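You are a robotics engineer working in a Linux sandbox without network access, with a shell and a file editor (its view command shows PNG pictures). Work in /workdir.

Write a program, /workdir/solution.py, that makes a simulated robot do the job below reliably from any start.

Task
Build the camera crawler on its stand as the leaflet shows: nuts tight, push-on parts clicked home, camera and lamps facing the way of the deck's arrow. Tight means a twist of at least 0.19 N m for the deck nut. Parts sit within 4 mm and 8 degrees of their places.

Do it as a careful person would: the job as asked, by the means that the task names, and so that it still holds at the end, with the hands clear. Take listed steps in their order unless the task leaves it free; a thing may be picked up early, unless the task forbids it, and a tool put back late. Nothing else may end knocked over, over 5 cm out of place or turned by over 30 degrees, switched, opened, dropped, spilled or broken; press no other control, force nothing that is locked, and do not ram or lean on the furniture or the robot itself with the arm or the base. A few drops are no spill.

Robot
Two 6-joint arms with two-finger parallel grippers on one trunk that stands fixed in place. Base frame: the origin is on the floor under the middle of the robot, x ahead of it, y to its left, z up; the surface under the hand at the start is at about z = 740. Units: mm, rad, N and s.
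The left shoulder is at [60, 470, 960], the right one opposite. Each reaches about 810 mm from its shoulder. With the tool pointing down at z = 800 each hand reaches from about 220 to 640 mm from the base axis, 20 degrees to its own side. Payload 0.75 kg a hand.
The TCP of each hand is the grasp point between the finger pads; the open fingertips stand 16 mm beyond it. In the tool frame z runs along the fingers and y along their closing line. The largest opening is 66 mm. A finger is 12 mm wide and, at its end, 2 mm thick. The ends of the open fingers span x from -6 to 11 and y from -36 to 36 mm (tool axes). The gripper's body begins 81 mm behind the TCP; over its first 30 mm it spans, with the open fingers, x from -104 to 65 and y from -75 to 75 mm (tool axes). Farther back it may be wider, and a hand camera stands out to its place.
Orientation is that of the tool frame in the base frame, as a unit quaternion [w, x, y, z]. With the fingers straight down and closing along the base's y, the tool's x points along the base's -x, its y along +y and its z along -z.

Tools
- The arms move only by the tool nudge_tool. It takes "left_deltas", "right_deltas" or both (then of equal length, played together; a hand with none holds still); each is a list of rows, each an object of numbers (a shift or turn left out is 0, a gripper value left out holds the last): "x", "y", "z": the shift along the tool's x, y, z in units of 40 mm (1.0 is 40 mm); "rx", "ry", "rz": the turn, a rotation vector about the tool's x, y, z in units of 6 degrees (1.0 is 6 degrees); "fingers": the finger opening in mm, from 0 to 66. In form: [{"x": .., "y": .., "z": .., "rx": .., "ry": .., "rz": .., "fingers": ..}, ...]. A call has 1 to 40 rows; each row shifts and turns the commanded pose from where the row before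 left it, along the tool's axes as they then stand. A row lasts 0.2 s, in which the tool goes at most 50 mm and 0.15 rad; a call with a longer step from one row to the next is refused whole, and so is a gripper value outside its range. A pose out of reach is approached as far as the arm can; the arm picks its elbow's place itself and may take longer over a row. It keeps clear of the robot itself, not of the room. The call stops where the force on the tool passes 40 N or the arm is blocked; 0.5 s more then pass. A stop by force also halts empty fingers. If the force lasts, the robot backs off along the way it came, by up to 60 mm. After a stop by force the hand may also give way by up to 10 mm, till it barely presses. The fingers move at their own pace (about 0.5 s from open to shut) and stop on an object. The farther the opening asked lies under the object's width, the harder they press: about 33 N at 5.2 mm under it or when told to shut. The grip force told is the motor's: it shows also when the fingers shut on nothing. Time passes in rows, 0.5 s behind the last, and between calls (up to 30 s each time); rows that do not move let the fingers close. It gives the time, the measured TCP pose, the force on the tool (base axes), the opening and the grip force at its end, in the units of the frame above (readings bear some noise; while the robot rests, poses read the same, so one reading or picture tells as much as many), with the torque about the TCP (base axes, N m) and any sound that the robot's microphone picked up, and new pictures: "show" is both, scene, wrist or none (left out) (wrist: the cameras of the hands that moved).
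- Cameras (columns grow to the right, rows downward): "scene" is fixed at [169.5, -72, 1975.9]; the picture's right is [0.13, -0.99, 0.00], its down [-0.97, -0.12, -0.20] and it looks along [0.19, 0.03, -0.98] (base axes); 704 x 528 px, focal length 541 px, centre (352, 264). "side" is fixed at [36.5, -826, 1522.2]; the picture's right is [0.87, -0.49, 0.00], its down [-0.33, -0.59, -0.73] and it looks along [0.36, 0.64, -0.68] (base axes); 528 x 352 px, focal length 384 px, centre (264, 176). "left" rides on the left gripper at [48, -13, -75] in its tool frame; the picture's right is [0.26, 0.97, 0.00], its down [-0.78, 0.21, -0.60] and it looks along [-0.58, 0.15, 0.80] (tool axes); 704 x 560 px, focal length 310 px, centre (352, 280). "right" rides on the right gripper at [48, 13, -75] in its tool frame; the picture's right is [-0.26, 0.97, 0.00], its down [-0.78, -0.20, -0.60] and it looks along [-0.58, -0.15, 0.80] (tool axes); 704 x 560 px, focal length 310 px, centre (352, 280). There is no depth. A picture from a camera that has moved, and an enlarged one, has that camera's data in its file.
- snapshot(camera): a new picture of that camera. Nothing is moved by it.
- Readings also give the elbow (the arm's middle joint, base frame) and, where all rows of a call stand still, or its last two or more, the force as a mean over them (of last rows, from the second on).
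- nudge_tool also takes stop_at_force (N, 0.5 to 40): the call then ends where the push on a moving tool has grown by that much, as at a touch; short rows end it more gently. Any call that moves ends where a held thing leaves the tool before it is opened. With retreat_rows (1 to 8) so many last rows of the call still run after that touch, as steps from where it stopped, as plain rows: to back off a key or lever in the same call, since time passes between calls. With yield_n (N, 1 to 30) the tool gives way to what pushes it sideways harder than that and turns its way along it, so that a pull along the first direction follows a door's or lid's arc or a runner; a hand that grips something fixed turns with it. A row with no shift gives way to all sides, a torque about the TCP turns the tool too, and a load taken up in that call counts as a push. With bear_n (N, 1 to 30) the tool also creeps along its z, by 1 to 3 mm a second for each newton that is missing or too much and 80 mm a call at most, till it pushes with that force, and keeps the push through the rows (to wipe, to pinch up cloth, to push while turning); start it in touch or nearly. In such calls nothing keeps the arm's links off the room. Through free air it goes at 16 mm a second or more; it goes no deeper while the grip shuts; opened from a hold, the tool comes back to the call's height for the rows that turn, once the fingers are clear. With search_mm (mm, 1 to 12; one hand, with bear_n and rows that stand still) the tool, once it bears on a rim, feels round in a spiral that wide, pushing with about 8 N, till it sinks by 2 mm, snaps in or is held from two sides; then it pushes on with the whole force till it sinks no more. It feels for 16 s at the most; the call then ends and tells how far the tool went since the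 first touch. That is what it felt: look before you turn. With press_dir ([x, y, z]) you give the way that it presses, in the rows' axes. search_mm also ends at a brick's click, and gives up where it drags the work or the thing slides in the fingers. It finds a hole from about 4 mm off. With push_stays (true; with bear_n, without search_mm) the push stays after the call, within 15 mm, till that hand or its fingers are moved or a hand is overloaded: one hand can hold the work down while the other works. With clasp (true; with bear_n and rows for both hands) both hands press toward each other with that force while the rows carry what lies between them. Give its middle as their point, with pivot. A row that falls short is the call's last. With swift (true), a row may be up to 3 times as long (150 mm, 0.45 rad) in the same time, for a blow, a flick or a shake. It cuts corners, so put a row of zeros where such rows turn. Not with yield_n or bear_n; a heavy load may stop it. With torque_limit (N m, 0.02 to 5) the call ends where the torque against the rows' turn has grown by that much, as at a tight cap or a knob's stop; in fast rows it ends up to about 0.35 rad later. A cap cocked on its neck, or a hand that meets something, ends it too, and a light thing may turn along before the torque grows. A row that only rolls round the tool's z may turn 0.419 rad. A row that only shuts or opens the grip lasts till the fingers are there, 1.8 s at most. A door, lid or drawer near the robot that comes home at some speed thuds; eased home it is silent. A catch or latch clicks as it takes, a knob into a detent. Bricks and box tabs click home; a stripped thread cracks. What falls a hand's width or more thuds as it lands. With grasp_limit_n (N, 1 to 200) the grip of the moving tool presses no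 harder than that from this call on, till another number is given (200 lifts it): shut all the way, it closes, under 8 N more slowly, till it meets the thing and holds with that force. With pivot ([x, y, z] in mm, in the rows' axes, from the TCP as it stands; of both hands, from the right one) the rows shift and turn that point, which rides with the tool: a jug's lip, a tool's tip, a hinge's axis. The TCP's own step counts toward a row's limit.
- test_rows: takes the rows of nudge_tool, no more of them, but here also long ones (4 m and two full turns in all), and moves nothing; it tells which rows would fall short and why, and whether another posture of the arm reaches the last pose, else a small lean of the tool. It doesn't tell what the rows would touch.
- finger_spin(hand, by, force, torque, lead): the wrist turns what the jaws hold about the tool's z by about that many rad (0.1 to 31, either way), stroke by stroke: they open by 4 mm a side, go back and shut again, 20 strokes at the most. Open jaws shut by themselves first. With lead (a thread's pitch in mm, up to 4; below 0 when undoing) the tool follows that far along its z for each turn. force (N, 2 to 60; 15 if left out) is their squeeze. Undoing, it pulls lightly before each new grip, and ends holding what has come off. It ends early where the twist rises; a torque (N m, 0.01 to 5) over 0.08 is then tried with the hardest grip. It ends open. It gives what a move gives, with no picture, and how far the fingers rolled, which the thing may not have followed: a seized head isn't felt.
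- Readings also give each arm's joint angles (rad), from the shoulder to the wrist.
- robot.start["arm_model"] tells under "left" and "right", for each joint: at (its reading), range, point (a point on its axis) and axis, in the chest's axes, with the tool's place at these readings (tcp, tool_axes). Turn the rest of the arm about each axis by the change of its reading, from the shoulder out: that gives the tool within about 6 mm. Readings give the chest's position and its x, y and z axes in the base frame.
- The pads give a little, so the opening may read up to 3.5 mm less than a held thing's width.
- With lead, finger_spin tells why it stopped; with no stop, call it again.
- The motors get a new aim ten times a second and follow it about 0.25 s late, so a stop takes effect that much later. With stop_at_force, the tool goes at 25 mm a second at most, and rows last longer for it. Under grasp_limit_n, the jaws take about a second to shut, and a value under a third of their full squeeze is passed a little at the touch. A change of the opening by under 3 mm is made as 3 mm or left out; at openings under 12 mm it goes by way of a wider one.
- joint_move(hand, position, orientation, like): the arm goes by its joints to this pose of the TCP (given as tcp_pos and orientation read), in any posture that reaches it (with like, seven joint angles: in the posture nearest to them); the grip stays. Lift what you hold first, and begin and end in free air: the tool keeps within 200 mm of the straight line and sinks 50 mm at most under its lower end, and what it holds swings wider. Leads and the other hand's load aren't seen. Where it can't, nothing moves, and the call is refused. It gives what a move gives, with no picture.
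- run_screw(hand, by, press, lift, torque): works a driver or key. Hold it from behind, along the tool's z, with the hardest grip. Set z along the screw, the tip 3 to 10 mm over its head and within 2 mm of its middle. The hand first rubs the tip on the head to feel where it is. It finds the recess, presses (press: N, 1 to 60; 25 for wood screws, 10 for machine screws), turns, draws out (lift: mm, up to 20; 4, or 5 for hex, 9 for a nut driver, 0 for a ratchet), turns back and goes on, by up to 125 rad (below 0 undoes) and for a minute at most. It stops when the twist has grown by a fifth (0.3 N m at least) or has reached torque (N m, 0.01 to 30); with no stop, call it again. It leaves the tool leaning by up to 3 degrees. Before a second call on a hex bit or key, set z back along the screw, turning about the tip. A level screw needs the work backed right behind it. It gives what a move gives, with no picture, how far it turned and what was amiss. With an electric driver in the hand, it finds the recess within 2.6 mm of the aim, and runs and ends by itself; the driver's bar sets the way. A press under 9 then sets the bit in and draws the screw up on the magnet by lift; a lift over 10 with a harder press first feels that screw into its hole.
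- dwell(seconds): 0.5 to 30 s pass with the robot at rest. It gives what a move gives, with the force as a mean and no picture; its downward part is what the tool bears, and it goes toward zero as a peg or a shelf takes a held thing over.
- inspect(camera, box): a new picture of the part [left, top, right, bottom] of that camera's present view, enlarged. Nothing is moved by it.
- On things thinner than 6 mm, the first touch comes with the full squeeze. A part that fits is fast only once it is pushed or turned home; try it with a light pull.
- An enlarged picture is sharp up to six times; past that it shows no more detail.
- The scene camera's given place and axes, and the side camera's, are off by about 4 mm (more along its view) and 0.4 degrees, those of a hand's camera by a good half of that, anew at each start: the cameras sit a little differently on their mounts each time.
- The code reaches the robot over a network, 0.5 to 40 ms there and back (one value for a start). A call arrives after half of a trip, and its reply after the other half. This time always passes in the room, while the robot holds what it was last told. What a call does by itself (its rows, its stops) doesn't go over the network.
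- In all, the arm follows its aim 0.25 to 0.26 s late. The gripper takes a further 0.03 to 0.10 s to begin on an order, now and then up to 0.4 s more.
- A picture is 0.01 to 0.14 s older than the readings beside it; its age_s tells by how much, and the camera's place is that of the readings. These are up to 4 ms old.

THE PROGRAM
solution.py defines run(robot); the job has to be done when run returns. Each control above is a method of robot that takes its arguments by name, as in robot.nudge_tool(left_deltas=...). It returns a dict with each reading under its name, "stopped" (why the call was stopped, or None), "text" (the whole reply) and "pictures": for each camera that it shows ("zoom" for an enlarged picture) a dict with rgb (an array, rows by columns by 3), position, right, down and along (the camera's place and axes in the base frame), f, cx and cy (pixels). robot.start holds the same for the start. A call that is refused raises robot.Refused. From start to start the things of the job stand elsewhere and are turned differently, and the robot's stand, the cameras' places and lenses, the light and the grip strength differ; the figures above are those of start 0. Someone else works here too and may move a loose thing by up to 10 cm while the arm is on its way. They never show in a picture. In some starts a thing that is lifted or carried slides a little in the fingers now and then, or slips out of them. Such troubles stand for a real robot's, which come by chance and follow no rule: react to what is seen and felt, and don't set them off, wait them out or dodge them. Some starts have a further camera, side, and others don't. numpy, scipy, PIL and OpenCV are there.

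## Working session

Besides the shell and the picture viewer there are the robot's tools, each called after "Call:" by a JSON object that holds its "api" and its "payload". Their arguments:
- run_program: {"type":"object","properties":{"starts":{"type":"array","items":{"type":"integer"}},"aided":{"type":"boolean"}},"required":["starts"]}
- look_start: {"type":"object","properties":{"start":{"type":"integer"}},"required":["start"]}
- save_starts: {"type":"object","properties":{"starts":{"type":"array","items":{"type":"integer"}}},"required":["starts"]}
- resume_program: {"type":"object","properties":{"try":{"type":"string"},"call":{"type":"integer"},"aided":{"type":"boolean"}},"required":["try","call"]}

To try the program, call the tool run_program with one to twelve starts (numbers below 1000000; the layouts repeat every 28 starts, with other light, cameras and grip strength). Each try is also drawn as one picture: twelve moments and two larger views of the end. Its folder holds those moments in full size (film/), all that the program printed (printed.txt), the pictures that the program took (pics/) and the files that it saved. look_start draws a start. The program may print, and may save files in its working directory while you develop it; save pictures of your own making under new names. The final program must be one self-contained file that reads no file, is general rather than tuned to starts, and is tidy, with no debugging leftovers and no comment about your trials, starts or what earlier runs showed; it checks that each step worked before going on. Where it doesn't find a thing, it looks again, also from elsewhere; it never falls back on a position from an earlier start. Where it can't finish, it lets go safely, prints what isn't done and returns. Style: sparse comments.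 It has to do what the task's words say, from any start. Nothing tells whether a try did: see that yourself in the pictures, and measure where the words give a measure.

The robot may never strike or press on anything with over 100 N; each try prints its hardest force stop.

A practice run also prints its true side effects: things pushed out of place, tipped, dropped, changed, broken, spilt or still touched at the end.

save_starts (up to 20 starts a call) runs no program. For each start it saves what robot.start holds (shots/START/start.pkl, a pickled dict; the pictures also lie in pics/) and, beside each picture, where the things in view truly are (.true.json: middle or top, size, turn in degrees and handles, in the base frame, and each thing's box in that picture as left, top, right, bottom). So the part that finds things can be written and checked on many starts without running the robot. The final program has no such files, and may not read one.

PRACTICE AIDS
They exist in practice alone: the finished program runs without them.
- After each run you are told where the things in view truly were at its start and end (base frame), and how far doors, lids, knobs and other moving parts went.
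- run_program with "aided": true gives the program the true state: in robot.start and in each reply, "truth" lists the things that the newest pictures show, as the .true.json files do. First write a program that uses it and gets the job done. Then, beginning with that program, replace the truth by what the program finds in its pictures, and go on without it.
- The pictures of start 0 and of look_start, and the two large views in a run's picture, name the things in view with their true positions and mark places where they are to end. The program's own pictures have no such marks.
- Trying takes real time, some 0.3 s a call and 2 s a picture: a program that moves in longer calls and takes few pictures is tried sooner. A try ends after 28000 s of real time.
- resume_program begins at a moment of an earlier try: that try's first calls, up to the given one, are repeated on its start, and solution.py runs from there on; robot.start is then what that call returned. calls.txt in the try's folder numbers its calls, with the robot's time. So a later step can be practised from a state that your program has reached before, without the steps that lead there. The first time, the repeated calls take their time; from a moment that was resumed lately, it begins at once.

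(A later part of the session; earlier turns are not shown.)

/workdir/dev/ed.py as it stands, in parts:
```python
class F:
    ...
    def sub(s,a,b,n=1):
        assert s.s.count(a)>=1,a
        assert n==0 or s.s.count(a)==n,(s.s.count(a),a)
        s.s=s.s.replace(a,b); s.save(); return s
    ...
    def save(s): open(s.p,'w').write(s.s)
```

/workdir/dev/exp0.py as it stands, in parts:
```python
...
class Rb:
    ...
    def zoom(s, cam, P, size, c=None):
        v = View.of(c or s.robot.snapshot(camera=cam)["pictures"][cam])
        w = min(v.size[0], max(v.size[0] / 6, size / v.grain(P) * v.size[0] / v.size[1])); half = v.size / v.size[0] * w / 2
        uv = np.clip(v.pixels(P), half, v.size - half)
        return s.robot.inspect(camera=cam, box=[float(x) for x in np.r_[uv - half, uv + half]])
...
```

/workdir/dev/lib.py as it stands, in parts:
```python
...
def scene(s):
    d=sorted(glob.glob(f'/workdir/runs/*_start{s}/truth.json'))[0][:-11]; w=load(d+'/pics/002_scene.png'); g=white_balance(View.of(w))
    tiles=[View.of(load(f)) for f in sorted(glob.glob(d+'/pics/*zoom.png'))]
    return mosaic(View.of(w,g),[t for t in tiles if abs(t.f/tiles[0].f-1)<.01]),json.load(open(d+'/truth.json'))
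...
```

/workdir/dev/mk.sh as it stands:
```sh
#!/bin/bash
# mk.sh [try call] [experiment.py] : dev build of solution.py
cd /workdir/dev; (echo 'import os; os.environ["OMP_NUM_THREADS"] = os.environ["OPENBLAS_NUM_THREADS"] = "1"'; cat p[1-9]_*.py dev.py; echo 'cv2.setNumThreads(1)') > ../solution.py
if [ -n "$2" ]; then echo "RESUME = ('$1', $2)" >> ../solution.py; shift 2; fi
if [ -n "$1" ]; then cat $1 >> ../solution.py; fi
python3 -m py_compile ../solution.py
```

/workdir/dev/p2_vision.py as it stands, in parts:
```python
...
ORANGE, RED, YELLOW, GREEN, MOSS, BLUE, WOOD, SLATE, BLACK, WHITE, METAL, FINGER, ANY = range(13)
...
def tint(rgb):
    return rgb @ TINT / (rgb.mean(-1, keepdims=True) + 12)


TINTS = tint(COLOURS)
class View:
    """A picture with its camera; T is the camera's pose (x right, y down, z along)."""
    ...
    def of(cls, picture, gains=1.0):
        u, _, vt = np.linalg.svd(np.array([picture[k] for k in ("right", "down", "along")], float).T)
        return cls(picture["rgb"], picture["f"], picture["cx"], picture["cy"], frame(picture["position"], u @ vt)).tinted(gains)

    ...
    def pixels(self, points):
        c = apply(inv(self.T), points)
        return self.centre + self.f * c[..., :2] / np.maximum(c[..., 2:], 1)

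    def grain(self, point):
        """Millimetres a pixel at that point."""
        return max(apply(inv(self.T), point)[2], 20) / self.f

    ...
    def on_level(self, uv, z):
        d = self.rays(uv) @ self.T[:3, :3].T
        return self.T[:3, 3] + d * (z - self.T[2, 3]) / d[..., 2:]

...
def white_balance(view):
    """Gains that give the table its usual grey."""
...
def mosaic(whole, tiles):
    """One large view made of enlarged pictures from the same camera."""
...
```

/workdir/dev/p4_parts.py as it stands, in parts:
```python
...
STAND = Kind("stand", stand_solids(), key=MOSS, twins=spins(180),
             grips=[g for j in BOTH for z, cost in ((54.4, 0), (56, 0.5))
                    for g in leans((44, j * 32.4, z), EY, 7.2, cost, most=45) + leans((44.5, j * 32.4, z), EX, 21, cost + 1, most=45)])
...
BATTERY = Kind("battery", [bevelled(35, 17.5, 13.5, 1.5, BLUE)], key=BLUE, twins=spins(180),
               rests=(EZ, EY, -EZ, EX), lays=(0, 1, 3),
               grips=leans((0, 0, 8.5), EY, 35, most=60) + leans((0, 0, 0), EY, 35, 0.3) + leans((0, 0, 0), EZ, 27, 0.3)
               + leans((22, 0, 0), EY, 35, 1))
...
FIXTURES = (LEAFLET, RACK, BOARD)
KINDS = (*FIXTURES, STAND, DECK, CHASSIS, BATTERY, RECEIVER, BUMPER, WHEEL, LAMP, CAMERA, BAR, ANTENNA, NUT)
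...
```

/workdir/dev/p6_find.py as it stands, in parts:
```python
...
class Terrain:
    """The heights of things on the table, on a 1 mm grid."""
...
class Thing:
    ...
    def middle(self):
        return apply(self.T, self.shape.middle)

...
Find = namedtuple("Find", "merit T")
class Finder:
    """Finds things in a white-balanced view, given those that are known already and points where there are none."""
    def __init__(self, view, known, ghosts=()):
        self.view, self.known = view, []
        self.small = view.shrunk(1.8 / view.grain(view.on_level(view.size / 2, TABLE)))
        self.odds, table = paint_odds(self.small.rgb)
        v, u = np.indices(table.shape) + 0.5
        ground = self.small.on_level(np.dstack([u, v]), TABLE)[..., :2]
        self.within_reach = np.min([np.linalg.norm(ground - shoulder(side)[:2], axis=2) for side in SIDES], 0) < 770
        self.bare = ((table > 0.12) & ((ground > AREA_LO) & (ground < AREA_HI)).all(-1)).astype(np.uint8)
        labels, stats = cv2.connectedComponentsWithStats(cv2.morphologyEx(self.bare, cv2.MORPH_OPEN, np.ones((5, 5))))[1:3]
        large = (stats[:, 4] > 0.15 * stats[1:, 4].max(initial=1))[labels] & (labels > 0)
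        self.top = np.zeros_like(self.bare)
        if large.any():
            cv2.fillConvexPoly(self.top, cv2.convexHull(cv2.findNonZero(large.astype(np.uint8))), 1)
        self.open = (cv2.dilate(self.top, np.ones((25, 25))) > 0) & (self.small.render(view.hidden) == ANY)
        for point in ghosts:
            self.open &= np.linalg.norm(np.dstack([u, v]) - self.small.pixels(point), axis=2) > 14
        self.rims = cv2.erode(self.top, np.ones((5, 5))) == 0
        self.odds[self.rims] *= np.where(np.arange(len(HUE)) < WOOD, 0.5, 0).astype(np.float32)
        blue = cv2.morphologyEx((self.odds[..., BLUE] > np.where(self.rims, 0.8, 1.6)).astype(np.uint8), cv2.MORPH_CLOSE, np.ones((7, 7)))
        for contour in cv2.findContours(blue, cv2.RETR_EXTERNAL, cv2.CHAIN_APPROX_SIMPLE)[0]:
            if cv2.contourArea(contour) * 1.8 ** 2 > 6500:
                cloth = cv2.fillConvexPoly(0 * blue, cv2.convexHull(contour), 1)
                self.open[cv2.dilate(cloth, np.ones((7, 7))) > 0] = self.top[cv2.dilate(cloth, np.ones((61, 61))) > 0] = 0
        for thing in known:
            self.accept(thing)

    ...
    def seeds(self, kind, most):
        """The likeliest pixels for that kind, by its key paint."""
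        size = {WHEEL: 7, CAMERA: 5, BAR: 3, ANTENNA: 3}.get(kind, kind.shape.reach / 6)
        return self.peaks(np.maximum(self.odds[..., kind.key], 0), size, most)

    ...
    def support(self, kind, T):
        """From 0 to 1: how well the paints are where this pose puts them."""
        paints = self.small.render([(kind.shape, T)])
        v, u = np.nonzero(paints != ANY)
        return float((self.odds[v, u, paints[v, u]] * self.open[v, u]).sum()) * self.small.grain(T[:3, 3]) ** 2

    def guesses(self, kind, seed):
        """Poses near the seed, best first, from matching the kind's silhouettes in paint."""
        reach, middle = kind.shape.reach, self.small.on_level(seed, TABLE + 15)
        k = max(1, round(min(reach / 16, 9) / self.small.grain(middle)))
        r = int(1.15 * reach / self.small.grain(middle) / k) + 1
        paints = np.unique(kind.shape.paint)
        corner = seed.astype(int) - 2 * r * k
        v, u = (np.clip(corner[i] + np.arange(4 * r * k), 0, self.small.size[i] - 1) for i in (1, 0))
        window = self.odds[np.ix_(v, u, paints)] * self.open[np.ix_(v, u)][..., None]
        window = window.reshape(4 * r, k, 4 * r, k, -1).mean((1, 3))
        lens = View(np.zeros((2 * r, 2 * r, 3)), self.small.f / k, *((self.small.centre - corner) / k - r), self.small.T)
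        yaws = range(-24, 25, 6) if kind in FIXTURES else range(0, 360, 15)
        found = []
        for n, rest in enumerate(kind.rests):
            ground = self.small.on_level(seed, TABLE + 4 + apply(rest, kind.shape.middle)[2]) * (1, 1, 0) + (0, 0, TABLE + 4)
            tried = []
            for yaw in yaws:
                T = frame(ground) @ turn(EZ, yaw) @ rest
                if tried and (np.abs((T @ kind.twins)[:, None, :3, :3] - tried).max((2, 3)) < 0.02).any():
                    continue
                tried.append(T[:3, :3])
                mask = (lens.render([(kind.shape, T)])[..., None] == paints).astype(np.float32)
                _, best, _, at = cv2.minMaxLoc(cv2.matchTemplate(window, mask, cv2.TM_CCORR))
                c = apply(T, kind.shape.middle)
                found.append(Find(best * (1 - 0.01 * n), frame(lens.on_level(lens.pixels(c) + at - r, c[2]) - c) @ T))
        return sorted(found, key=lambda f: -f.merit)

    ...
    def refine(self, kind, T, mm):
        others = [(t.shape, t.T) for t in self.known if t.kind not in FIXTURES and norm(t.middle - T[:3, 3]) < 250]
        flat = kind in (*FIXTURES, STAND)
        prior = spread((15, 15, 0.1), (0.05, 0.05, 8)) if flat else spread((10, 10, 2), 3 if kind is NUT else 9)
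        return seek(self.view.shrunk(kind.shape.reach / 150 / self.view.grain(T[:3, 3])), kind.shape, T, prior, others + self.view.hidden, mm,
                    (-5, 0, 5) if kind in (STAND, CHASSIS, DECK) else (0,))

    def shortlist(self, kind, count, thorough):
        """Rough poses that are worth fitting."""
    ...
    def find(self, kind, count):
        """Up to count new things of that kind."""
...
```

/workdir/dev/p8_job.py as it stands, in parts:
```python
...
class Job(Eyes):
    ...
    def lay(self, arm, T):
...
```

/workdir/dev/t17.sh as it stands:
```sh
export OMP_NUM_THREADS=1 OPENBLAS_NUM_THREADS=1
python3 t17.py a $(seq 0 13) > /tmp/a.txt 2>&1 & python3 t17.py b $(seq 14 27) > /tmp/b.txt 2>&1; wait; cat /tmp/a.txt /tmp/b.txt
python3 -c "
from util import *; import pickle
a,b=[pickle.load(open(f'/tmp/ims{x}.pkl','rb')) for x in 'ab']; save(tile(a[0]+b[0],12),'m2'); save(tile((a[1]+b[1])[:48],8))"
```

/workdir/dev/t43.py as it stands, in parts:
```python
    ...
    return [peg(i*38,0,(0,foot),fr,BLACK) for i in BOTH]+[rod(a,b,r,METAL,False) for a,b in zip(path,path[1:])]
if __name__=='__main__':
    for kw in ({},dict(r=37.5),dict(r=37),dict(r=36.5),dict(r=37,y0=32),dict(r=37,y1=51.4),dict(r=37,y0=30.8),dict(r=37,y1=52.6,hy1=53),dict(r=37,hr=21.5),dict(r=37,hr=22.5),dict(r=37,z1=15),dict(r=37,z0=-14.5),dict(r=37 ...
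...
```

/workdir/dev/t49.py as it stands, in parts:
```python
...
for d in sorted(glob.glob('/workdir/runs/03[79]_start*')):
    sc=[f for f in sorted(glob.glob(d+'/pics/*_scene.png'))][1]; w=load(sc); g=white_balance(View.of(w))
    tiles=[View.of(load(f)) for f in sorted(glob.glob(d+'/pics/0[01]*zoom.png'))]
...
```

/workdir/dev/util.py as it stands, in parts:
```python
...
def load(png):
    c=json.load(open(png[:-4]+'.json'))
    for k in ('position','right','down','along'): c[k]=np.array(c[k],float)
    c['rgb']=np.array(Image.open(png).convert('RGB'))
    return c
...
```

```bash
cd /workdir/dev; cat > t70.py <<'E'
from lib import *
def scene2(d):
    fs=sorted(glob.glob(d+'/pics/*_scene.png'),key=lambda f:int(os.path.basename(f).split('_')[0]))
    w=load(fs[1]); n=int(os.path.basename(fs[1]).split('_')[0]); g=white_balance(View.of(w))
    tiles=[View.of(load(f)) for f in sorted(glob.glob(d+'/pics/*zoom.png')) if n<int(os.path.basename(f).split('_')[0])<=n+12]
    return mosaic(View.of(w,g),[t for t in tiles if abs(t.f/tiles[0].f-1)<.01])
if __name__=='__main__':
    v=scene2(glob.glob('/workdir/runs/'+sys.argv[1])[0])
    f=Finder(v,[])
    for k in KINDS:
        th=f.find(k,k.count); print(k.name,[t.middle.round() for t in th])
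    im=f.small.rgb.copy(); im[~f.open]//=2
    save(im)
E
python3 t70.py 045_start1025; python3 - <<'E'
import json,glob
import numpy as np
pts=[]
for f in glob.glob('/workdir/shots/*/pics/*scene*.true.json'):
    for t in json.load(open(f)) if isinstance(json.load(open(f)),list) else json.load(open(f)).get('things',[]):
        c=t.get('centre') or t.get('middle') or t.get('top')
        if c: pts.append((t['name'],*c))
import collections
d=collections.defaultdict(list)
for n,*c in pts: d[n].append(c)
for n,c in d.items():
    c=np.array(c); r=np.minimum(np.hypot(c[:,0]-60,c[:,1]-470),np.hypot(c[:,0]-60,c[:,1]+470))
    print(n,len(c),c.min(0).round(),c.max(0).round(),r.max().round())
E
```

```text
leaflet [array([728., 125., 871.])]
parts rack [array([ 449., -207.,  756.])]
board [array([447., 417., 749.])]
stand [array([535., 118., 768.])]
deck [array([516., 309., 767.])]
chassis [array([391., 568., 777.])]
battery [array([816., 777., 754.])]
receiver [array([300., 246., 752.])]
bumper [array([ 360., -439.,  750.]), array([ 337., -323.,  759.])]
wheel unit [array([ 484., -201.,  786.]), array([309., -54., 773.]), array([ 657., -344.,  768.]), array([518., -43., 771.])]
lamp [array([ 662., -136.,  752.]), array([354.,  66., 752.])]
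mast camera [array([ 343., -253.,  769.])]
roll bar [array([ 471., -321.,  798.]), array([ 471., -275.,  798.])]
antenna [array([387., -98., 793.]), array([ 387., -148.,  793.])]
deck nut [array([415.,   2., 753.]), array([437., -90., 762.])]
work stand 40 [453. -75. 768.] [616. 325. 768.] 691.0
crawler chassis 40 [387. 420. 776.] [558. 774. 779.] 527.0
drive wheel unit 160 [ 305. -494.  768.] [720. 126. 787.] 723.0
battery pack 40 [356. 161. 760.] [492. 499. 762.] 531.0
crawler bumper 80 [ 286. -576.  750.] [783.  63. 759.] 723.0
crawler deck 40 [494. 214. 764.] [620. 548. 769.] 586.0
roll bar 80 [ 467. -459.  799.] [567. -63. 799.] 612.0
radio receiver 40 [296.   5. 752.] [658. 470. 761.] 651.0
mast camera 40 [ 337. -497.  759.] [773. 185. 769.] 714.0
deck nut 80 [ 263. -478.  752.] [695. 221. 761.] 726.0
```

View /workdir/pics/m.png

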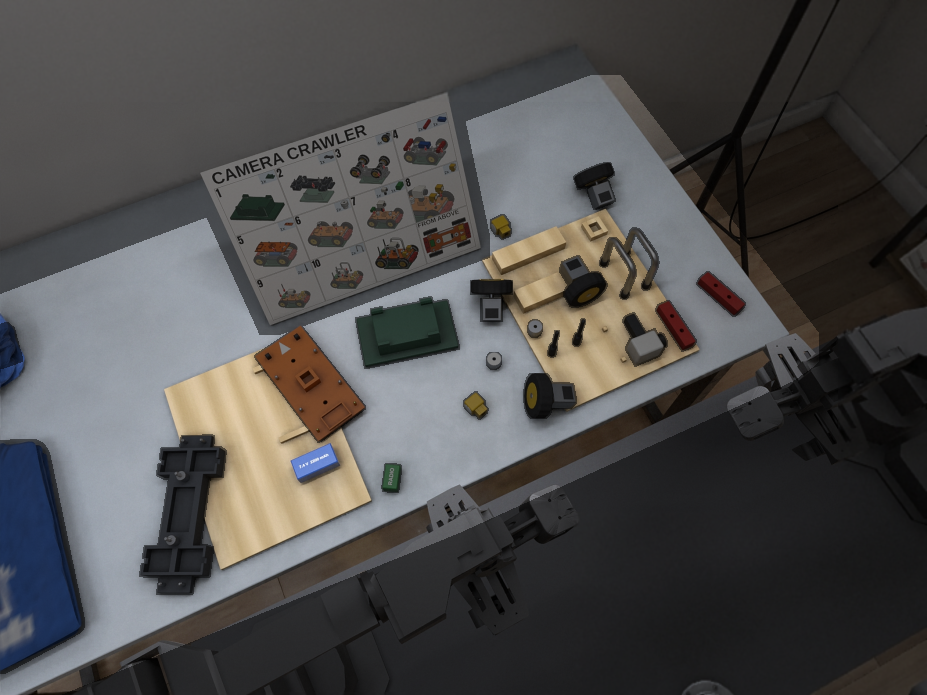

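```bash
cd /workdir/dev; cat > t71.py <<'E'
from t70 import *
import lib
v=scene2(glob.glob('/workdir/runs/'+sys.argv[1])[0])
f=Finder(v,[])
for k in KINDS:
    if k is BATTERY: break
    f.find(k,k.count)
terrain = Terrain([t for t in f.known if t.kind in (*FIXTURES, STAND)])
for th in (False,True):
  for T in f.shortlist(BATTERY,1,th):
    F=f.refine(BATTERY,f.lay(BATTERY,T,terrain),12); print(th,T[:3,3].round(),F.score,F.count,f.support(BATTERY,F.T))
uv=f.small.pixels(np.array([370,375,770.])).astype(int); print(f.small.rgb[uv[1],uv[0]],f.odds[uv[1],uv[0]].round(2),tint(f.small.rgb[uv[1],uv[0]].astype(float)),TINTS[BLUE],BLUE)
E
python3 t71.py 045_start1025; grep -n "TINTS\|RED\b.*BLUE" p*.py | head
```

```text
False [790. 774. 758.] 0.18833040726186848 130.35128052755852 5485.73348541428
False [790. 774. 758.] 0.18733818407625252 128.2718333109892 5404.952909936656
False [773. 787. 758.] 0.17692041241254117 122.9636185221997 3458.0638355302253
False [793. 771. 762.] 0.18946413122789496 134.26828406981593 5305.117072737134
False [793. 771. 762.] 0.2336958488185269 123.58234289285288 5170.1232569391095
False [788. 774. 758.] 0.1864549632940734 132.69609422523894 5306.471391641085
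False [788. 774. 758.] 0.1864549564859165 132.69609395341865 5306.471392160409
False [776. 785. 758.] 0.19174973774859655 101.63115126816797 3926.4453020704077
False [774. 785. 758.] 0.1764166882970177 119.87177490121175 3756.216552968309
False [793. 771. 762.] 0.18946413122789496 134.26828406981593 5305.117072737134
True [790. 774. 758.] 0.18833040726186848 130.35128052755852 5485.73348541428
True [790. 774. 758.] 0.18733818407625252 128.2718333109892 5404.952909936656
True [773. 787. 758.] 0.17692041241254117 122.9636185221997 3458.0638355302253
True [793. 771. 762.] 0.18946413122789496 134.26828406981593 5305.117072737134
True [793. 771. 762.] 0.2336958488185269 123.58234289285288 5170.1232569391095
True [788. 774. 758.] 0.1864549632940734 132.69609422523894 5306.471391641085
True [788. 774. 758.] 0.1864549564859165 132.69609395341865 5306.471392160409
True [776. 785. 758.] 0.19174973774859655 101.63115126816797 3926.4453020704077
True [774. 785. 758.] 0.1764166882970177 119.87177490121175 3756.216552968309
True [793. 771. 762.] 0.18946413122789496 134.26828406981593 5305.117072737134
True [808. 774. 758.] 0.20346261217099032 115.01771992981264 4322.635370602417
True [808. 774. 758.] 0.20346259980954043 115.01771994564857 4322.635370384495
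True [803. 769. 762.] 0.21991698646609115 132.69819628654778 5035.634820516745
True [803. 769. 762.] 0.21991701217340787 132.69819373313726 5035.634866636304
True [812. 784. 758.] 0.17939295042663916 87.38432247827097 3389.9879930877973
True [792. 773. 758.] 0.18430008910233883 130.52304337599185 5506.844703401875
True [792. 773. 758.] 0.19058144533403468 131.03554174093213 5531.156940857196
True [776. 785. 758.] 0.19174973774859616 101.63115126816797 3926.4453020704077
True [774. 785. 758.] 0.17641668829701804 119.87177490121172 3756.216552968309
True [783. 773. 762.] 0.20719915243104484 126.0147327892871 5286.258739134034
True [789. 776. 758.] 0.17400153752962833 134.6985836649522 5328.16348622728
True [789. 776. 758.] 0.1944274101312041 133.16394467186757 5326.608372593948
True [773. 787. 758.] 0.17692041241253995 122.96361852219972 3458.0638355302253
True [775. 787. 758.] 0.17395202881332464 100.4185347736144 4127.948375656537
True [773. 787. 758.] 0.17692040924822147 122.96361891552263 3458.0638366762605
[107 139 215] [ 0.    0.01  0.    0.01  0.    2.5   0.    0.    0.   -0.    0.2 ] [-0.14 -0.45] [-0.16 -0.55] 5
p2_vision.py:5:ORANGE, RED, YELLOW, GREEN, MOSS, BLUE, WOOD, SLATE, BLACK, WHITE, METAL, FINGER, ANY = range(13)
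p2_vision.py:18:TINTS = tint(COLOURS)
p2_vision.py:163:        own = TINTS[paint][:, None]
p6_find.py:139:    likes = [like(TINTS[p], HUE[p], *LIGHT[p], 0.35 * (p <= GREEN)) for p in range(len(HUE))]
```

```bash
cd /workdir/dev; cat >> t71.py <<'E'
print('seeds'); 
for s in f.seeds(BATTERY,7): print(s, f.small.on_level(s,760).round(), [round(g.merit) for g in f.guesses(BATTERY,s)[:3]])
o=(np.clip(f.odds[...,BLUE],-2,2.5)*50+100).astype(np.uint8); save(np.hstack([np.dstack([o]*3)[280:560,0:400],f.small.rgb[280:560,0:400]]))
E
python3 t71.py 045_start1025 | sed -n '/seeds/,$p'
```

```text
seeds
[  7.5 363.5] [773. 775. 760.] [2044, 2003, 1992]
[  0.5 342.5] [819. 779. 760.] [2002, 1962, 1950]
[307.5 465.5] [377. 363. 760.] [498, 490, 490]
[327.5 455.5] [378. 327. 760.] [497, 492, 492]
[  1.5 320.5] [863. 770. 760.] [1881, 1843, 1810]
[ 22.5 346.5] [795. 745. 760.] [1993, 1954, 1943]
[  0.5 384.5] [738. 794. 760.] [2098, 2056, 2049]
```

View /workdir/pics/m.png

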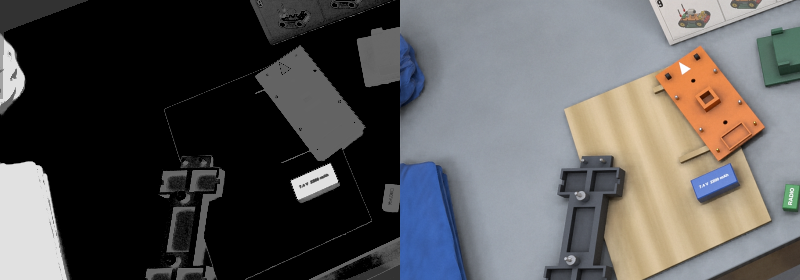

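```bash
cd /workdir/dev; cat > e.py <<'E'
from ed import *
f=F(6)
f.sub('''            if cv2.contourArea(contour) * 1.8 ** 2 > 6500:
''','''            cut_off = (contour < 2).any() or (contour > self.small.size - 3).any()
            if cv2.contourArea(contour) * 1.8 ** 2 > (1500 if cut_off else 6500):
''')
f.sub('''found.append(Find(best * (1 - 0.01 * n), frame''','''found.append(Find(best * lens.grain(c) ** 2 * (1 - 0.01 * n), frame''')
E
cat ed.py; python3 e.py; python3 t70.py 045_start1025; grep -n "def grain" -A4 p2_vision.py
```

```text
class F:
    def __init__(s,n):
        import glob; s.p=glob.glob(f'/workdir/dev/p{n}_*.py')[0] if isinstance(n,int) else n; s.s=open(s.p).read()
    def sub(s,a,b,n=1):
        assert s.s.count(a)>=1,a
        assert n==0 or s.s.count(a)==n,(s.s.count(a),a)
        s.s=s.s.replace(a,b); s.save(); return s
    def cut(s,a,b,new):
        i=s.s.index(a); j=s.s.index(b,i) if b else len(s.s); s.s=s.s[:i]+new+s.s[j:]; s.save(); return s
    def save(s): open(s.p,'w').write(s.s)
leaflet [array([728., 125., 871.])]
parts rack [array([ 449., -207.,  756.])]
board [array([447., 417., 749.])]
stand [array([535., 118., 768.])]
deck [array([516., 309., 767.])]
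chassis [array([391., 568., 777.])]
battery [array([374., 350., 763.])]
receiver [array([300., 246., 752.])]
bumper [array([ 360., -439.,  750.]), array([ 337., -323.,  759.])]
wheel unit [array([ 484., -201.,  786.]), array([309., -54., 773.]), array([ 657., -344.,  768.]), array([518., -43., 771.])]
lamp [array([ 662., -136.,  752.]), array([354.,  66., 752.])]
mast camera [array([ 343., -253.,  769.])]
roll bar [array([ 471., -321.,  798.]), array([ 471., -275.,  798.])]
antenna [array([387., -98., 793.]), array([ 387., -148.,  793.])]
deck nut [array([415.,   2., 753.]), array([437., -90., 762.])]
78:    def grain(self, point):
79-        """Millimetres a pixel at that point."""
80-        return max(apply(inv(self.T), point)[2], 20) / self.f
81-
82-    def shows(self, point, margin=0):
```

```bash
cd /workdir/dev; time ./t17.sh 2>&1 | cut -c1-200; cat p5_arm.py
```

```text
bash: line 422: ./t17.sh: Permission denied


# ---------------------------------------------------------------- the arms

FRICTION = np.array([4.5, 13.5, 6.0, 3.0, 1.8, 5.0]) / 1000
STIFFNESS = np.array([75, 265, 200, 55, 100, 12]) * 1000.0
SLIP = np.array([1.6, 2.7, 3.0, 1.2, 1.8, 1.6]) / 1000
JOINT_SETS = np.array(list(itertools.product((0, 1), repeat=6)))
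WIDEST = 66.0
BLADES = Shape([hull([(x, side * (33 + y), z) for xs, ys, z in (((-1.4, 8.8), (0, 0.8), 16.5), ((-20.4, 18.7), (5.3, 26), -36))
                      for x in xs for y in ys], BLACK) for side in BOTH], 1.0)
BLADES.edges = BLADES.edges[BLADES.edges[:, 2] > -25]


class Trouble(Exception):
    """A step did not go as planned."""


class Missing(Trouble):
    """A thing was looked for everywhere, in vain."""


@lru_cache
def finger_shape(opening):
    """What the fingers hide from their camera."""
    solids, y = [], opening / 2
    for s in BOTH:
        levels = (((-2.4, 9.8), (-0.5, 1.8), 17.5), ((-27, 23), (6, 29), -52))
        solids += [hull([(x, s * (y + t), z) for xs, ts, z in levels for x in xs for t in ts], FINGER),
                   rod((22, s * (y + 5), -48), (22, s * (y + 24), -48), 10.5, FINGER),
                   box((-24, 24), (s * (y + 6), s * (y + 28)), (-82, -52), FINGER)]
    return Shape(solids, 50)


def zoom_box(view, points):
    """The smallest box of the picture's own shape that holds the points, as far as the picture does."""
    uv = np.clip(view.pixels(points), 0, view.size)
    half = view.size * np.clip((np.ptp(uv, axis=0) / view.size).max(), 1 / 6, 1) / 2
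    middle = np.clip((uv.min(0) + uv.max(0)) / 2, half, view.size - half)
    return [float(x) for x in np.r_[middle - half, middle + half]]


class Arm:
    """Moves one arm in true joint angles, which are the readings plus offsets; base is how far it stands off its place."""

    def __init__(self, robot, side):
        self.robot, self.side = robot, side
        self.lens = View.of(robot.start["pictures"][side])
        self.offsets, self.base, self.drift, self.gains = np.zeros(6), np.eye(4), np.zeros(3), np.ones(3)
        self.load = self.hold = self.pick = self.plainness = self.snapped = None
        self.read(robot.start)
        self.mount = self.told_mount = frame((47.63, -12.65 * SIDES[side], -75), self.pose[:3, :3].T @ self.lens.T[:3, :3])
        self.drift = (self.lens.T @ inv(self.mount))[:3, 3] - self.pose[:3, 3]
        self.read(robot.start)
        self.aim = self.joints.copy()
        self.way, self.bias, self.sag = np.zeros((3, 6))
        self.opening, self.adrift = WIDEST, False

    def read(self, reply):
        w, x, y, z = reply[self.side + "_orientation"]
        told = frame(reply[self.side + "_tcp_pos"] + self.drift, Rotation.from_quat([x, y, z, w]).as_matrix())
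        joints = inverse(self.side, told)
        if np.isnan(joints).any():
            joints = np.delete(reply[self.side + "_joint angles"], 2) * np.where([1, 0, 0, 1, 0, 1], -SIDES[self.side], 1)
        self.joints, self.width, self.reply = joints, reply[self.side + "_grip_width"], reply
        self.force = np.array(reply[self.side + "_ft_force"])  #D
        self.snapped = self.snapped or "snap" in reply["text"].partition("heard:")[2].partition("\n")[0]

    @property
    def q(self):
        return self.joints + self.offsets

    @property
    def pose(self):
        return self.forward(self.q)

    @property
    def holding(self):
        return self.width > self.load.kind.widths[self.pick.grip] - 6

    @property
    def swing(self):
        """How far the load is turned in the fingers from the grip that was meant."""
        return norm(rotvec(self.hold @ self.load.kind.grips[self.pick.grip]))

    def forward(self, q):
        return self.base @ forward(self.side, q)

    def inverse(self, T):
        return inverse(self.side, inv(self.base) @ T)

    def solve(self, T):
        """Joint angles for the pose, or for one a little nearer where it needs the arm's full stretch."""
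        inward = unit(shoulder(self.side) - apply(T, -HAND * EZ))
        for mm in range(25):
            q = self.inverse(frame(mm * inward) @ T)
            if q[2] - self.offsets[2] - ELBOW_BEND > 0.16:
                if abs(q[5] - self.q[5]) > 5 and abs(q[5]) > 3:
                    q[5] -= 2 * np.pi * np.sign(q[5])
                return q
        raise Trouble("a pose is out of reach")

    def rows_to(self, aim):
        aim = np.clip(aim, LOWEST, HIGHEST)
        for n in itertools.count(max(1, int(np.abs(aim - self.aim).max() / 0.14))):
            poses = [forward(self.side, q) for q in np.linspace(self.aim, aim, n + 1)]
            steps = np.array([gap(a, b) for a, b in zip(poses, poses[1:])])
            if np.linalg.norm(steps[:, :3], axis=1).max() < 42 and np.linalg.norm(steps[:, 3:], axis=1).max() < 0.14:
                self.aim = aim
                return [row_between(a, b) for a, b in zip(poses, poses[1:])]

    def send(self, rows, moving=True, **options):
        while rows:
            self.read(self.robot.nudge_tool(**{self.side + "_deltas": rows[:40]}, **options))
            trace("nudge", self, len(rows), options)  #D
            rows = rows[40:]
            if self.reply["stopped"] or "out of reach" in self.reply["text"] or "search_mm" in options:
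                self.aim, self.bias, self.adrift = self.joints + self.sag, self.sag, True
                if not options and moving:
                    raise Trouble(f"the {self.side} arm was stopped: {self.reply['stopped'] or 'out of reach'}")
                break

    def give(self, force, tip):
        """How far the joints give when the tip, a point in the tool's frame, pushes with that force."""
        return jacobian(self.side, self.q).T @ np.r_[force, np.cross(self.pose[:3, :3] @ tip, force)] / STIFFNESS

    def push(self, force, tip):
        ahead = self.give(-force * EZ, tip)
        self.send(self.rows_to(self.joints + self.bias + ahead + np.clip(ahead, -FRICTION, FRICTION)) + [{}] * 4)

    def press(self, most, tip, lowest):
        """Push down ever harder, till something snaps, the force is the most allowed or the tip has sunk to that height."""
        force, level = 5, apply(self.pose, tip)[2]
        for _ in range(16):
            self.push(force, tip)
            before, level = level, apply(self.pose, tip)[2]
            trace("say", "push", force, level - lowest, self.force, self.width)  #D
            if self.snapped or level < lowest or (force == most and before - level < 1):
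                break
            force = min(force + 4 * (before - level < 1.5), most)
        self.follow([self.q], free=False)

    def feel(self, force, search):
        """Feel round for a way down."""
        self.send([{}] * 5, bear_n=force, search_mm=search, press_dir=(-forward(self.side, self.aim)[2, :3]).tolist())

    def roll(self, by, **options):
        """Turn only the last joint; gives the twist against it."""
        self.send(self.rows_to(self.aim + by * np.eye(6)[5]) + [{}] * 3, **options)
        return -float(self.reply[self.side + "_wrist_torque"] @ self.pose[:3, 2])

    def anchor(self):
        """In free air, make the robot's commanded pose the one that is reckoned with here."""
        if self.adrift:
            aim, like = self.joints + self.sag, self.reply[self.side + "_joint angles"]
            T = forward(self.side, aim)
            x, y, z, w = Rotation.from_matrix(T[:3, :3]).as_quat().tolist()
            before = self.pose  #D
            self.read(self.robot.joint_move(hand=self.side, position=(T[:3, 3] - self.drift).tolist(),
                                            orientation=[w, x, y, z], like=list(like)))
            trace("say", "anchor", mmdeg(gap(before, self.pose)), (self.sag * 1e3).round())  #D
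            self.aim, self.bias, self.adrift = aim, self.sag, False

    def follow(self, path, free=True, opening=None):
        """Go through these joint angles, aiming ahead of each joint's friction; then ease off."""
        rows, last = [], self.q
        for q in path:
            way = np.sign(q - last) * (np.abs(q - last) > 1e-4)
            self.way = np.where(way != 0, way, self.way)
            rows += self.rows_to(q - self.offsets + self.bias + way * FRICTION)
            last = q
        rows += [{}, {}] + self.rows_to(q - self.offsets + self.bias)
        if opening is not None and opening != self.opening:
            self.opening = rows[0]["fingers"] = float(opening)
        self.send(rows)
        if free:
            self.bias = self.bias + 0.5 * (q - self.q)

    def line(self, T, **options):
        """Go straight to the pose."""
        start = self.pose
        step = gap(start, T)
        n = 1 + int(max(norm(step[:3]) / 25, norm(step[3:]) / 0.1))
        self.follow([self.solve(moved(start, step * (i + 1) / n)) for i in range(n)], **options)

    def miss(self, T):
        step = gap(self.pose, T)
        return max(norm(step[:3]), 60 * norm(step[3:]))

    def trim(self, T, tip=PAD, upward=0.3):
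        """Make a small move toward the pose with only those joints that are worth moving; tells whether any were.
        What counts is the place of the tip, a point in the tool's frame, and its height only by that share."""
        lever = np.eye(6)
        lever[:3, 3:] = -skew(self.pose[:3, :3] @ tip)
        weights = np.array([[1], [1], [upward], [50], [50], [50]]) * lever
        J, miss = weights @ jacobian(self.side, self.q), weights @ gap(self.pose, T)
        steps = np.linalg.pinv(J * JOINT_SETS[:, None], 1e-6) @ miss * JOINT_SETS
        slips = np.linalg.norm(J, axis=0) * SLIP * JOINT_SETS * np.where(steps * self.way > 0, 0.5, 1)
        step = steps[np.argmin(((steps @ J.T - miss) ** 2 + slips ** 2).sum(1))]
        if step.any():
            self.follow([self.q + step / 2, self.q + step])
        return bool(step.any())

    def reach(self, T, within=0.7, tries=4, tip=PAD, upward=0.3):
        """Go straight to the pose and correct what is left."""
        if self.miss(T) > 6:
            self.line(T)
        for _ in range(tries):
            off = (apply(T, tip) - apply(self.pose, tip)) * (1, 1, upward)
            trace("reach", off, gap(self.pose, T))  #D
            if max(norm(off), 40 * norm(gap(self.pose, T)[3:])) < within or not self.trim(T, tip, upward):
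                break

    def grip(self, opening):
        self.opening = float(opening)
        self.send([{"fingers": self.opening}], moving=False)

    def camera(self, joints=None):
        return self.forward((self.joints if joints is None else joints) + self.offsets) @ self.mount

    def picture(self, points=None):
        """A view from the hand, enlarged round the points, and the joint readings that go with it."""
        if points is None:
            picture = self.robot.snapshot(camera=self.side)["pictures"][self.side]
        else:
            whole = View(self.lens.rgb, self.lens.f, *self.lens.centre, self.camera())
            picture = self.robot.inspect(camera=self.side, box=zoom_box(whole, points))["pictures"]["zoom"]
        view = View.of(picture, self.gains)
        joints = inverse(self.side, view.T @ inv(self.told_mount))
        view.joints = self.joints if np.isnan(joints).any() else joints
        view.T = self.camera(view.joints)
        view.hand = view.T @ inv(self.mount)
        view.hidden = [(finger_shape(round(self.width)), view.hand)]
        return view

    def find_fingers(self, views):
        """Set the camera's mount by the open fingers in its views."""
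        views = [View(v.rgb, v.f, *v.centre, self.told_mount) for v in views]
        prior = spread(2, 0.25)
        starts = [seek(v, BLADES, np.eye(4), prior, (), 5, depths=(-2.5, 0, 2.5)) for v in views[:3]]
        found = fit(views, BLADES, np.eye(4), prior, spans=(4, 2), start=max(starts, key=lambda f: f.score).T)
        trace("fingers", self.side, found.score, gap(np.eye(4), found.T))  #D
        if found.score > 0.3:
            self.mount = inv(found.T) @ self.told_mount


Sighting = namedtuple("Sighting", "arm view thing seen info")


def sighting(arm, view, thing, found, prior):
    """What a fit tells of the thing's pose before the camera, apart from the prior and with the slop of the arm."""
    back = np.kron(np.eye(2), view.T[:3, :3].T)
    doubt = np.linalg.inv(found.info - 0.9 * prior) + np.linalg.inv(spread(*((0.5, 0.15) if arm else (1.0, 0.5))))
    return Sighting(arm, view, thing, inv(view.T) @ found.T, np.linalg.cholesky(np.linalg.inv(back @ doubt @ back.T)).T)


def calibrate(arms, sightings, flat):
    """Solve for each arm's joint offsets, camera mount and base, the scene camera's error and the poses of the things seen."""
    things = list(dict.fromkeys(s.thing for s in sightings))
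    sizes = np.array([[0.03] * 6, [0.3] * 3 + [0.3 * DEG] * 3, [5, 5, 1.2, 0.007, 0.007, 0.001]] * 2 + [[4, 4, 7, 0.007, 0.007, 0.007]] +
                     [[20, 20, 0.2, 0.001, 0.001, 0.2] if t in flat else [20, 20, 10, 0.2, 0.2, 0.2] for t in things])
    pivots = {arm: frame(shoulder(arm.side)) for arm in arms}

    def unpack(x):
        x = x.reshape(-1, 6) * sizes
        models = {arm: (offsets, moved(shift(z=10), mount) @ shift(z=-10) @ arm.mount, moved(pivots[arm], base) @ inv(pivots[arm]))
                  for arm, (offsets, mount, base) in zip(arms, np.split(x[:6], 2))}
        return models, moved(np.eye(4), x[6]), {t: moved(t.T, step) for t, step in zip(things, x[7:])}

    def misses(x):
        models, scene, poses = unpack(x)
        eyes = {}
        for s in sightings:
            if s.view not in eyes:
                offsets, mount, base = models.get(s.arm, [None] * 3)
                eyes[s.view] = inv(base @ forward(s.arm.side, s.view.joints + offsets) @ mount if s.arm else s.view.T @ scene)
        now = np.array([eyes[s.view] @ poses[s.thing] for s in sightings])
        turns = Rotation.from_matrix(now[:, :3, :3] @ seen[:, :3, :3].transpose(0, 2, 1)).as_rotvec()
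        return np.r_[np.einsum("nij,nj->ni", infos, np.c_[(now - seen)[:, :3, 3], turns]).ravel(), x]

    seen, infos = np.array([s.seen for s in sightings]), np.array([s.info for s in sightings])
    result = least_squares(misses, np.zeros(sizes.size), loss="soft_l1", f_scale=1.5, max_nfev=25, ftol=1e-4)
    models, scene, poses = unpack(result.x)
    trace("calibrate", np.abs(result.fun[:6 * len(sightings)]).reshape(-1, 6).max(1), (result.x.reshape(-1, 6) * sizes)[:7] * 1e3)  #D
    for arm in arms:
        arm.offsets, arm.mount, arm.base = models[arm]
    for thing in things:
        thing.T = poses[thing]
    return scene
real	0m0.005s
user	0m0.003s
sys	0m0.001s
```

```bash
cd /workdir/dev; ./mk.sh; (time bash t17.sh) 2>&1 | cut -c1-160; grep -h -n "lower\|met something" ../runs/045_start*/log.txt ../runs/040_start*/log.txt | cut -c1-200 | head -60
```

```text
0 17s [-6.  9.] []
1 16s [6. 0.] []
2 15s [-9.  4.] []
3 15s [-7.  5.] []
4 15s [-3.  8.] []
5 18s [ 8. -9.] []
6 17s [-9.  3.] []
Traceback (most recent call last):
  File "/workdir/dev/t17.py", line 14, in <module>
    if norm(d)>10 or abs(tl-t['tilt'])>13: out.append(f"{x.kind.name} d{d.round()} tilt {tl:.0f}/{t['tilt']}"); bad.append(draw(v,x.shape,x.T if norm(d)<30 else
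                                                                                                                                                                
AttributeError: 'Thing' object has no attribute 'merit'
14 18s [1. 4.] []
15 18s [-1. -5.] []
16 18s [6. 6.] []
17 18s [-0. 10.] []
18 16s [5. 9.] []
Traceback (most recent call last):
  File "/workdir/dev/t17.py", line 14, in <module>
    if norm(d)>10 or abs(tl-t['tilt'])>13: out.append(f"{x.kind.name} d{d.round()} tilt {tl:.0f}/{t['tilt']}"); bad.append(draw(v,x.shape,x.T if norm(d)<30 else
                                                                                                                                                                
AttributeError: 'Thing' object has no attribute 'merit'
Traceback (most recent call last):
  File "<string>", line 3, in <module>
    a,b=[pickle.load(open(f'/tmp/ims{x}.pkl','rb')) for x in 'ab']; save(tile(a[0]+b[0],12),'m2'); save(tile((a[1]+b[1])[:48],8))
                                                                         ~~~~^^^^^^^^^^^^^^
  File "/workdir/dev/util.py", line 25, in tile
    for k,i in enumerate(ims): W[(k//cols)*h:(k//cols)*h+i.shape[0],(k%cols)*w:(k%cols)*w+i.shape[1]]=i
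                               ~^^^^^^^^^^^^^^^^^^^^^^^^^^^^^^^^^^^^^^^^^^^^^^^^^^^^^^^^^^^^^^^^^^^^^
ValueError: could not broadcast input array from shape (415,3) into shape (415,3,3)

real	2m19.325s
user	4m6.666s
sys	0m2.911s
298:[275]   lower 18 [ 1.1  1.3  4.1  0.2 -0.4  0. ] [ 9.1  2.9 -0.6]
362:[402]   lower 18 [ 1.9 -3.5  3.4 -0.  -0.  -0.3] [-13.2  -4.8  -0.5]
370:[414]   lower 18 [ 0.5  0.6  4.6  0.2 -0.6 -0. ] [-4.6 -6.2 -0.4]
501:[687]   lower 18 [-1.3 -1.5  3.8 -0.4  0.3 -0.3] [ 0.3 -1.7 -0.8]
609:[894]   lower 18 [ 1.1 -0.2  4.8  0.4 -0.4 -0.1] [3.4 5.7 0.3]
701:[1081]   lower 18 [ 2.5 -1.   4.5  0.1 -0.1 -0.3] [-14.8   8.5   1.5]
702:[1083]   lower 8 [ 1.4 -0.7  4.3 -0.6 -0.4  0.3] [ 7.8 -4.5  0.3]
877:[1399]   lower 18 [ 0.6  1.2  5.7  0.2 -0.3  0.1] [-2.5 -1.4  0.4]
936:[1534]   lower 18 [ 1.1  0.1  5.8  0.2 -0.5 -0.2] [-4.3 -4.6 -0.2]
191:[149]   lower 18 [ 0.1 -1.3  7.  -0.4 -0.2  0. ] [-6.8 14.4  2.9]
192:[150]   lower 18 [ 0.2 -2.5  9.  -0.7 -0.2 -0.2] [-0.8  1.   1.4]
193:[150] TROUBLE the hand met something @ ['advance', 'place_stand', 'lay_out', 'put_aside', 'take', 'pinch', 'lower'] 
196:[159]   lower 18 [ 0.1  0.8  5.5  0.  -0.2  0.3] [-9.6 -5.5  1. ]
258:[284]   lower 18 [ 1.2 -0.3  4.6 -0.  -0.1  0.5] [-4.1  4.1  0.3]
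492:[715]   lower 0 [ 1.8  0.9  6.4  0.1 -0.8 -0.2] [ 4.3  0.9 -0.4]
493:[716]   lower 0 [ 0.5  0.3  5.5 -0.3  0.   0.1] [-5.3 -0.8  3. ]
494:[716] TROUBLE the hand met something @ ['advance', 'fit_next', 'take', 'pinch', 'lower'] 
509:[739]   lower 0 [ 1.8  0.8  7.4  0.2 -0.6  0.1] [-16.8  -0.1   4.4]
510:[740]   lower 0 [ 0.8 -0.2  4.8 -0.1 -0.4  0.2] [-12.1  -0.6   3.2]
511:[740] TROUBLE the hand met something @ ['advance', 'fit_next', 'take', 'pinch', 'lower'] 
526:[764]   lower 0 [ 3.3 -0.4  8.9  0.1 -1.  -0. ] [4.1 0.4 0.2]
527:[765]   lower 0 [ 0.3 -0.7  5.6 -0.2  0.1 -0.1] [-14.9  -1.    3.4]
528:[765] TROUBLE the hand met something @ ['advance', 'fit_next', 'take', 'pinch', 'lower'] 
571:[817]   lower 0 [ 1.1  1.   6.2  0.  -0.4  0.2] [-11.7  -0.8   4. ]
572:[818]   lower 0 [ 3.1  1.   8.5  0.3 -0.9 -0.1] [4.7 1.3 0.3]
573:[818] TROUBLE the hand met something @ ['advance', 'fit_next', 'take', 'pinch', 'lower'] 
588:[840]   lower 0 [ 2.4 -1.1  9.2 -0.  -0.7 -0.3] [-16.4  -0.6   4.3]
589:[841]   lower 0 [ 2.2  0.9  8.5 -0.1 -0.7  0.2] [ 5.7 -1.  -0.1]
590:[841] TROUBLE the hand met something @ ['advance', 'fit_next', 'take', 'pinch', 'lower'] 
605:[865]   lower 0 [ 2.1  0.3  8.3 -0.2 -0.7  0.2] [-0.7 -0.5  2.2]
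606:[866]   lower 0 [ 2.7  0.4  8.9 -0.2 -0.7  0.2] [4.3 0.1 1. ]
607:[866] TROUBLE the hand met something @ ['advance', 'fit_next', 'take', 'pinch', 'lower'] 
622:[890]   lower 0 [ 2.7 -0.6 11.6  0.1 -1.2 -0.2] [-13.1  -0.5   3.4]
623:[891]   lower 0 [ 3.7 -0.  12.8  0.  -0.8  0.1] [-12.3  -1.7   3.6]
624:[891] TROUBLE the hand met something @ ['advance', 'fit_next', 'take', 'pinch', 'lower'] 
667:[944]   lower 0 [ 2.6  0.5 12.5  0.2 -1.  -0.1] [-9.8 -0.3  2. ]
668:[945]   lower 0 [ 3.9 -0.4 13.4 -0.1 -1.1 -0.1] [-16.   -0.1   4.2]
669:[945] TROUBLE the hand met something @ ['advance', 'fit_next', 'take', 'pinch', 'lower'] 
684:[967]   lower 0 [ 2.8 -1.  11.7 -0.2 -1.1 -0.2] [-9.4 -0.3  3.7]
685:[968]   lower 0 [ 2.8  0.5 10.9  0.  -0.6  0. ] [-15.   -0.4   4.4]
686:[968] TROUBLE the hand met something @ ['advance', 'fit_next', 'take', 'pinch', 'lower'] 
703:    self.lower(arm, tool, up, (18, 8, 0))
705:  File "solution.py", line 2378, in lower
706:    raise Trouble("the hand met something")
707:<run_path>.Trouble: the hand met something
178:[126]   lower 8 [-0.8  0.2  3.7  0.2 -0.  -0.2] [-7.  10.2  0.3]
189:[159]   lower 18 [ 1.1 -3.2  4.2 -0.7 -0.6 -0.2] [-1.8  0.1  5.9]
191:[161] TROUBLE the left arm was stopped: stopped in row 3 (left hand): the force on the tool passed its limit at 42 N (the readings are from after the stop); the commanded pose is now the measured 
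237:[271]   lower 18 [-1.  -0.7  4.8  0.1  0.2 -0.3] [-13.5  -8.3   1.2]
238:[272]   lower 18 [ 1.9  0.9  5.8  0.1 -0.5  0.2] [-16.8 -10.6   2.5]
239:[272] TROUBLE the hand met something @ ['advance', 'place_stand', 'lay_out', 'put_aside', 'take', 'pinch', 'lower'] 
262:[295]   lower 0 [ 4.3  1.7 13.3  0.6 -1.3  0.1] [-2.7 -0.3  2. ]
263:[296]   lower 0 [ 1.7  2.9  8.9  0.6 -0.4  0. ] [ 5.9  3.3 -0.1]
264:[296] TROUBLE the hand met something @ ['advance', 'place_stand', 'lay_out', 'put_aside', 'take', 'pinch', 'lower'] 
771:[1175]   lower 18 [ 0.8  1.1  6.4  0.3 -0.2 -0.2] [-15.7  -8.8   2.5]
237:[211]   lower 18 [ 2.  -2.1  6.4 -0.5 -0.5  0.3] [-11.3   8.1   2.1]
224:[230] TROUBLE the hand met something @ ['advance', 'place_stand', 'drag', 'pinch', 'lower'] 
286:[321] TROUBLE the hand met something @ ['advance', 'place_stand', 'lay_out', 'put_aside', 'take', 'pinch', 'lower'] 
284:[273] TROUBLE the hand met something @ ['advance', 'fit_next', 'take', 'pinch', 'lower'] 
853:[1252] TROUBLE the hand met something @ ['advance', 'fit_next', 'lay', 'lower'] 
```

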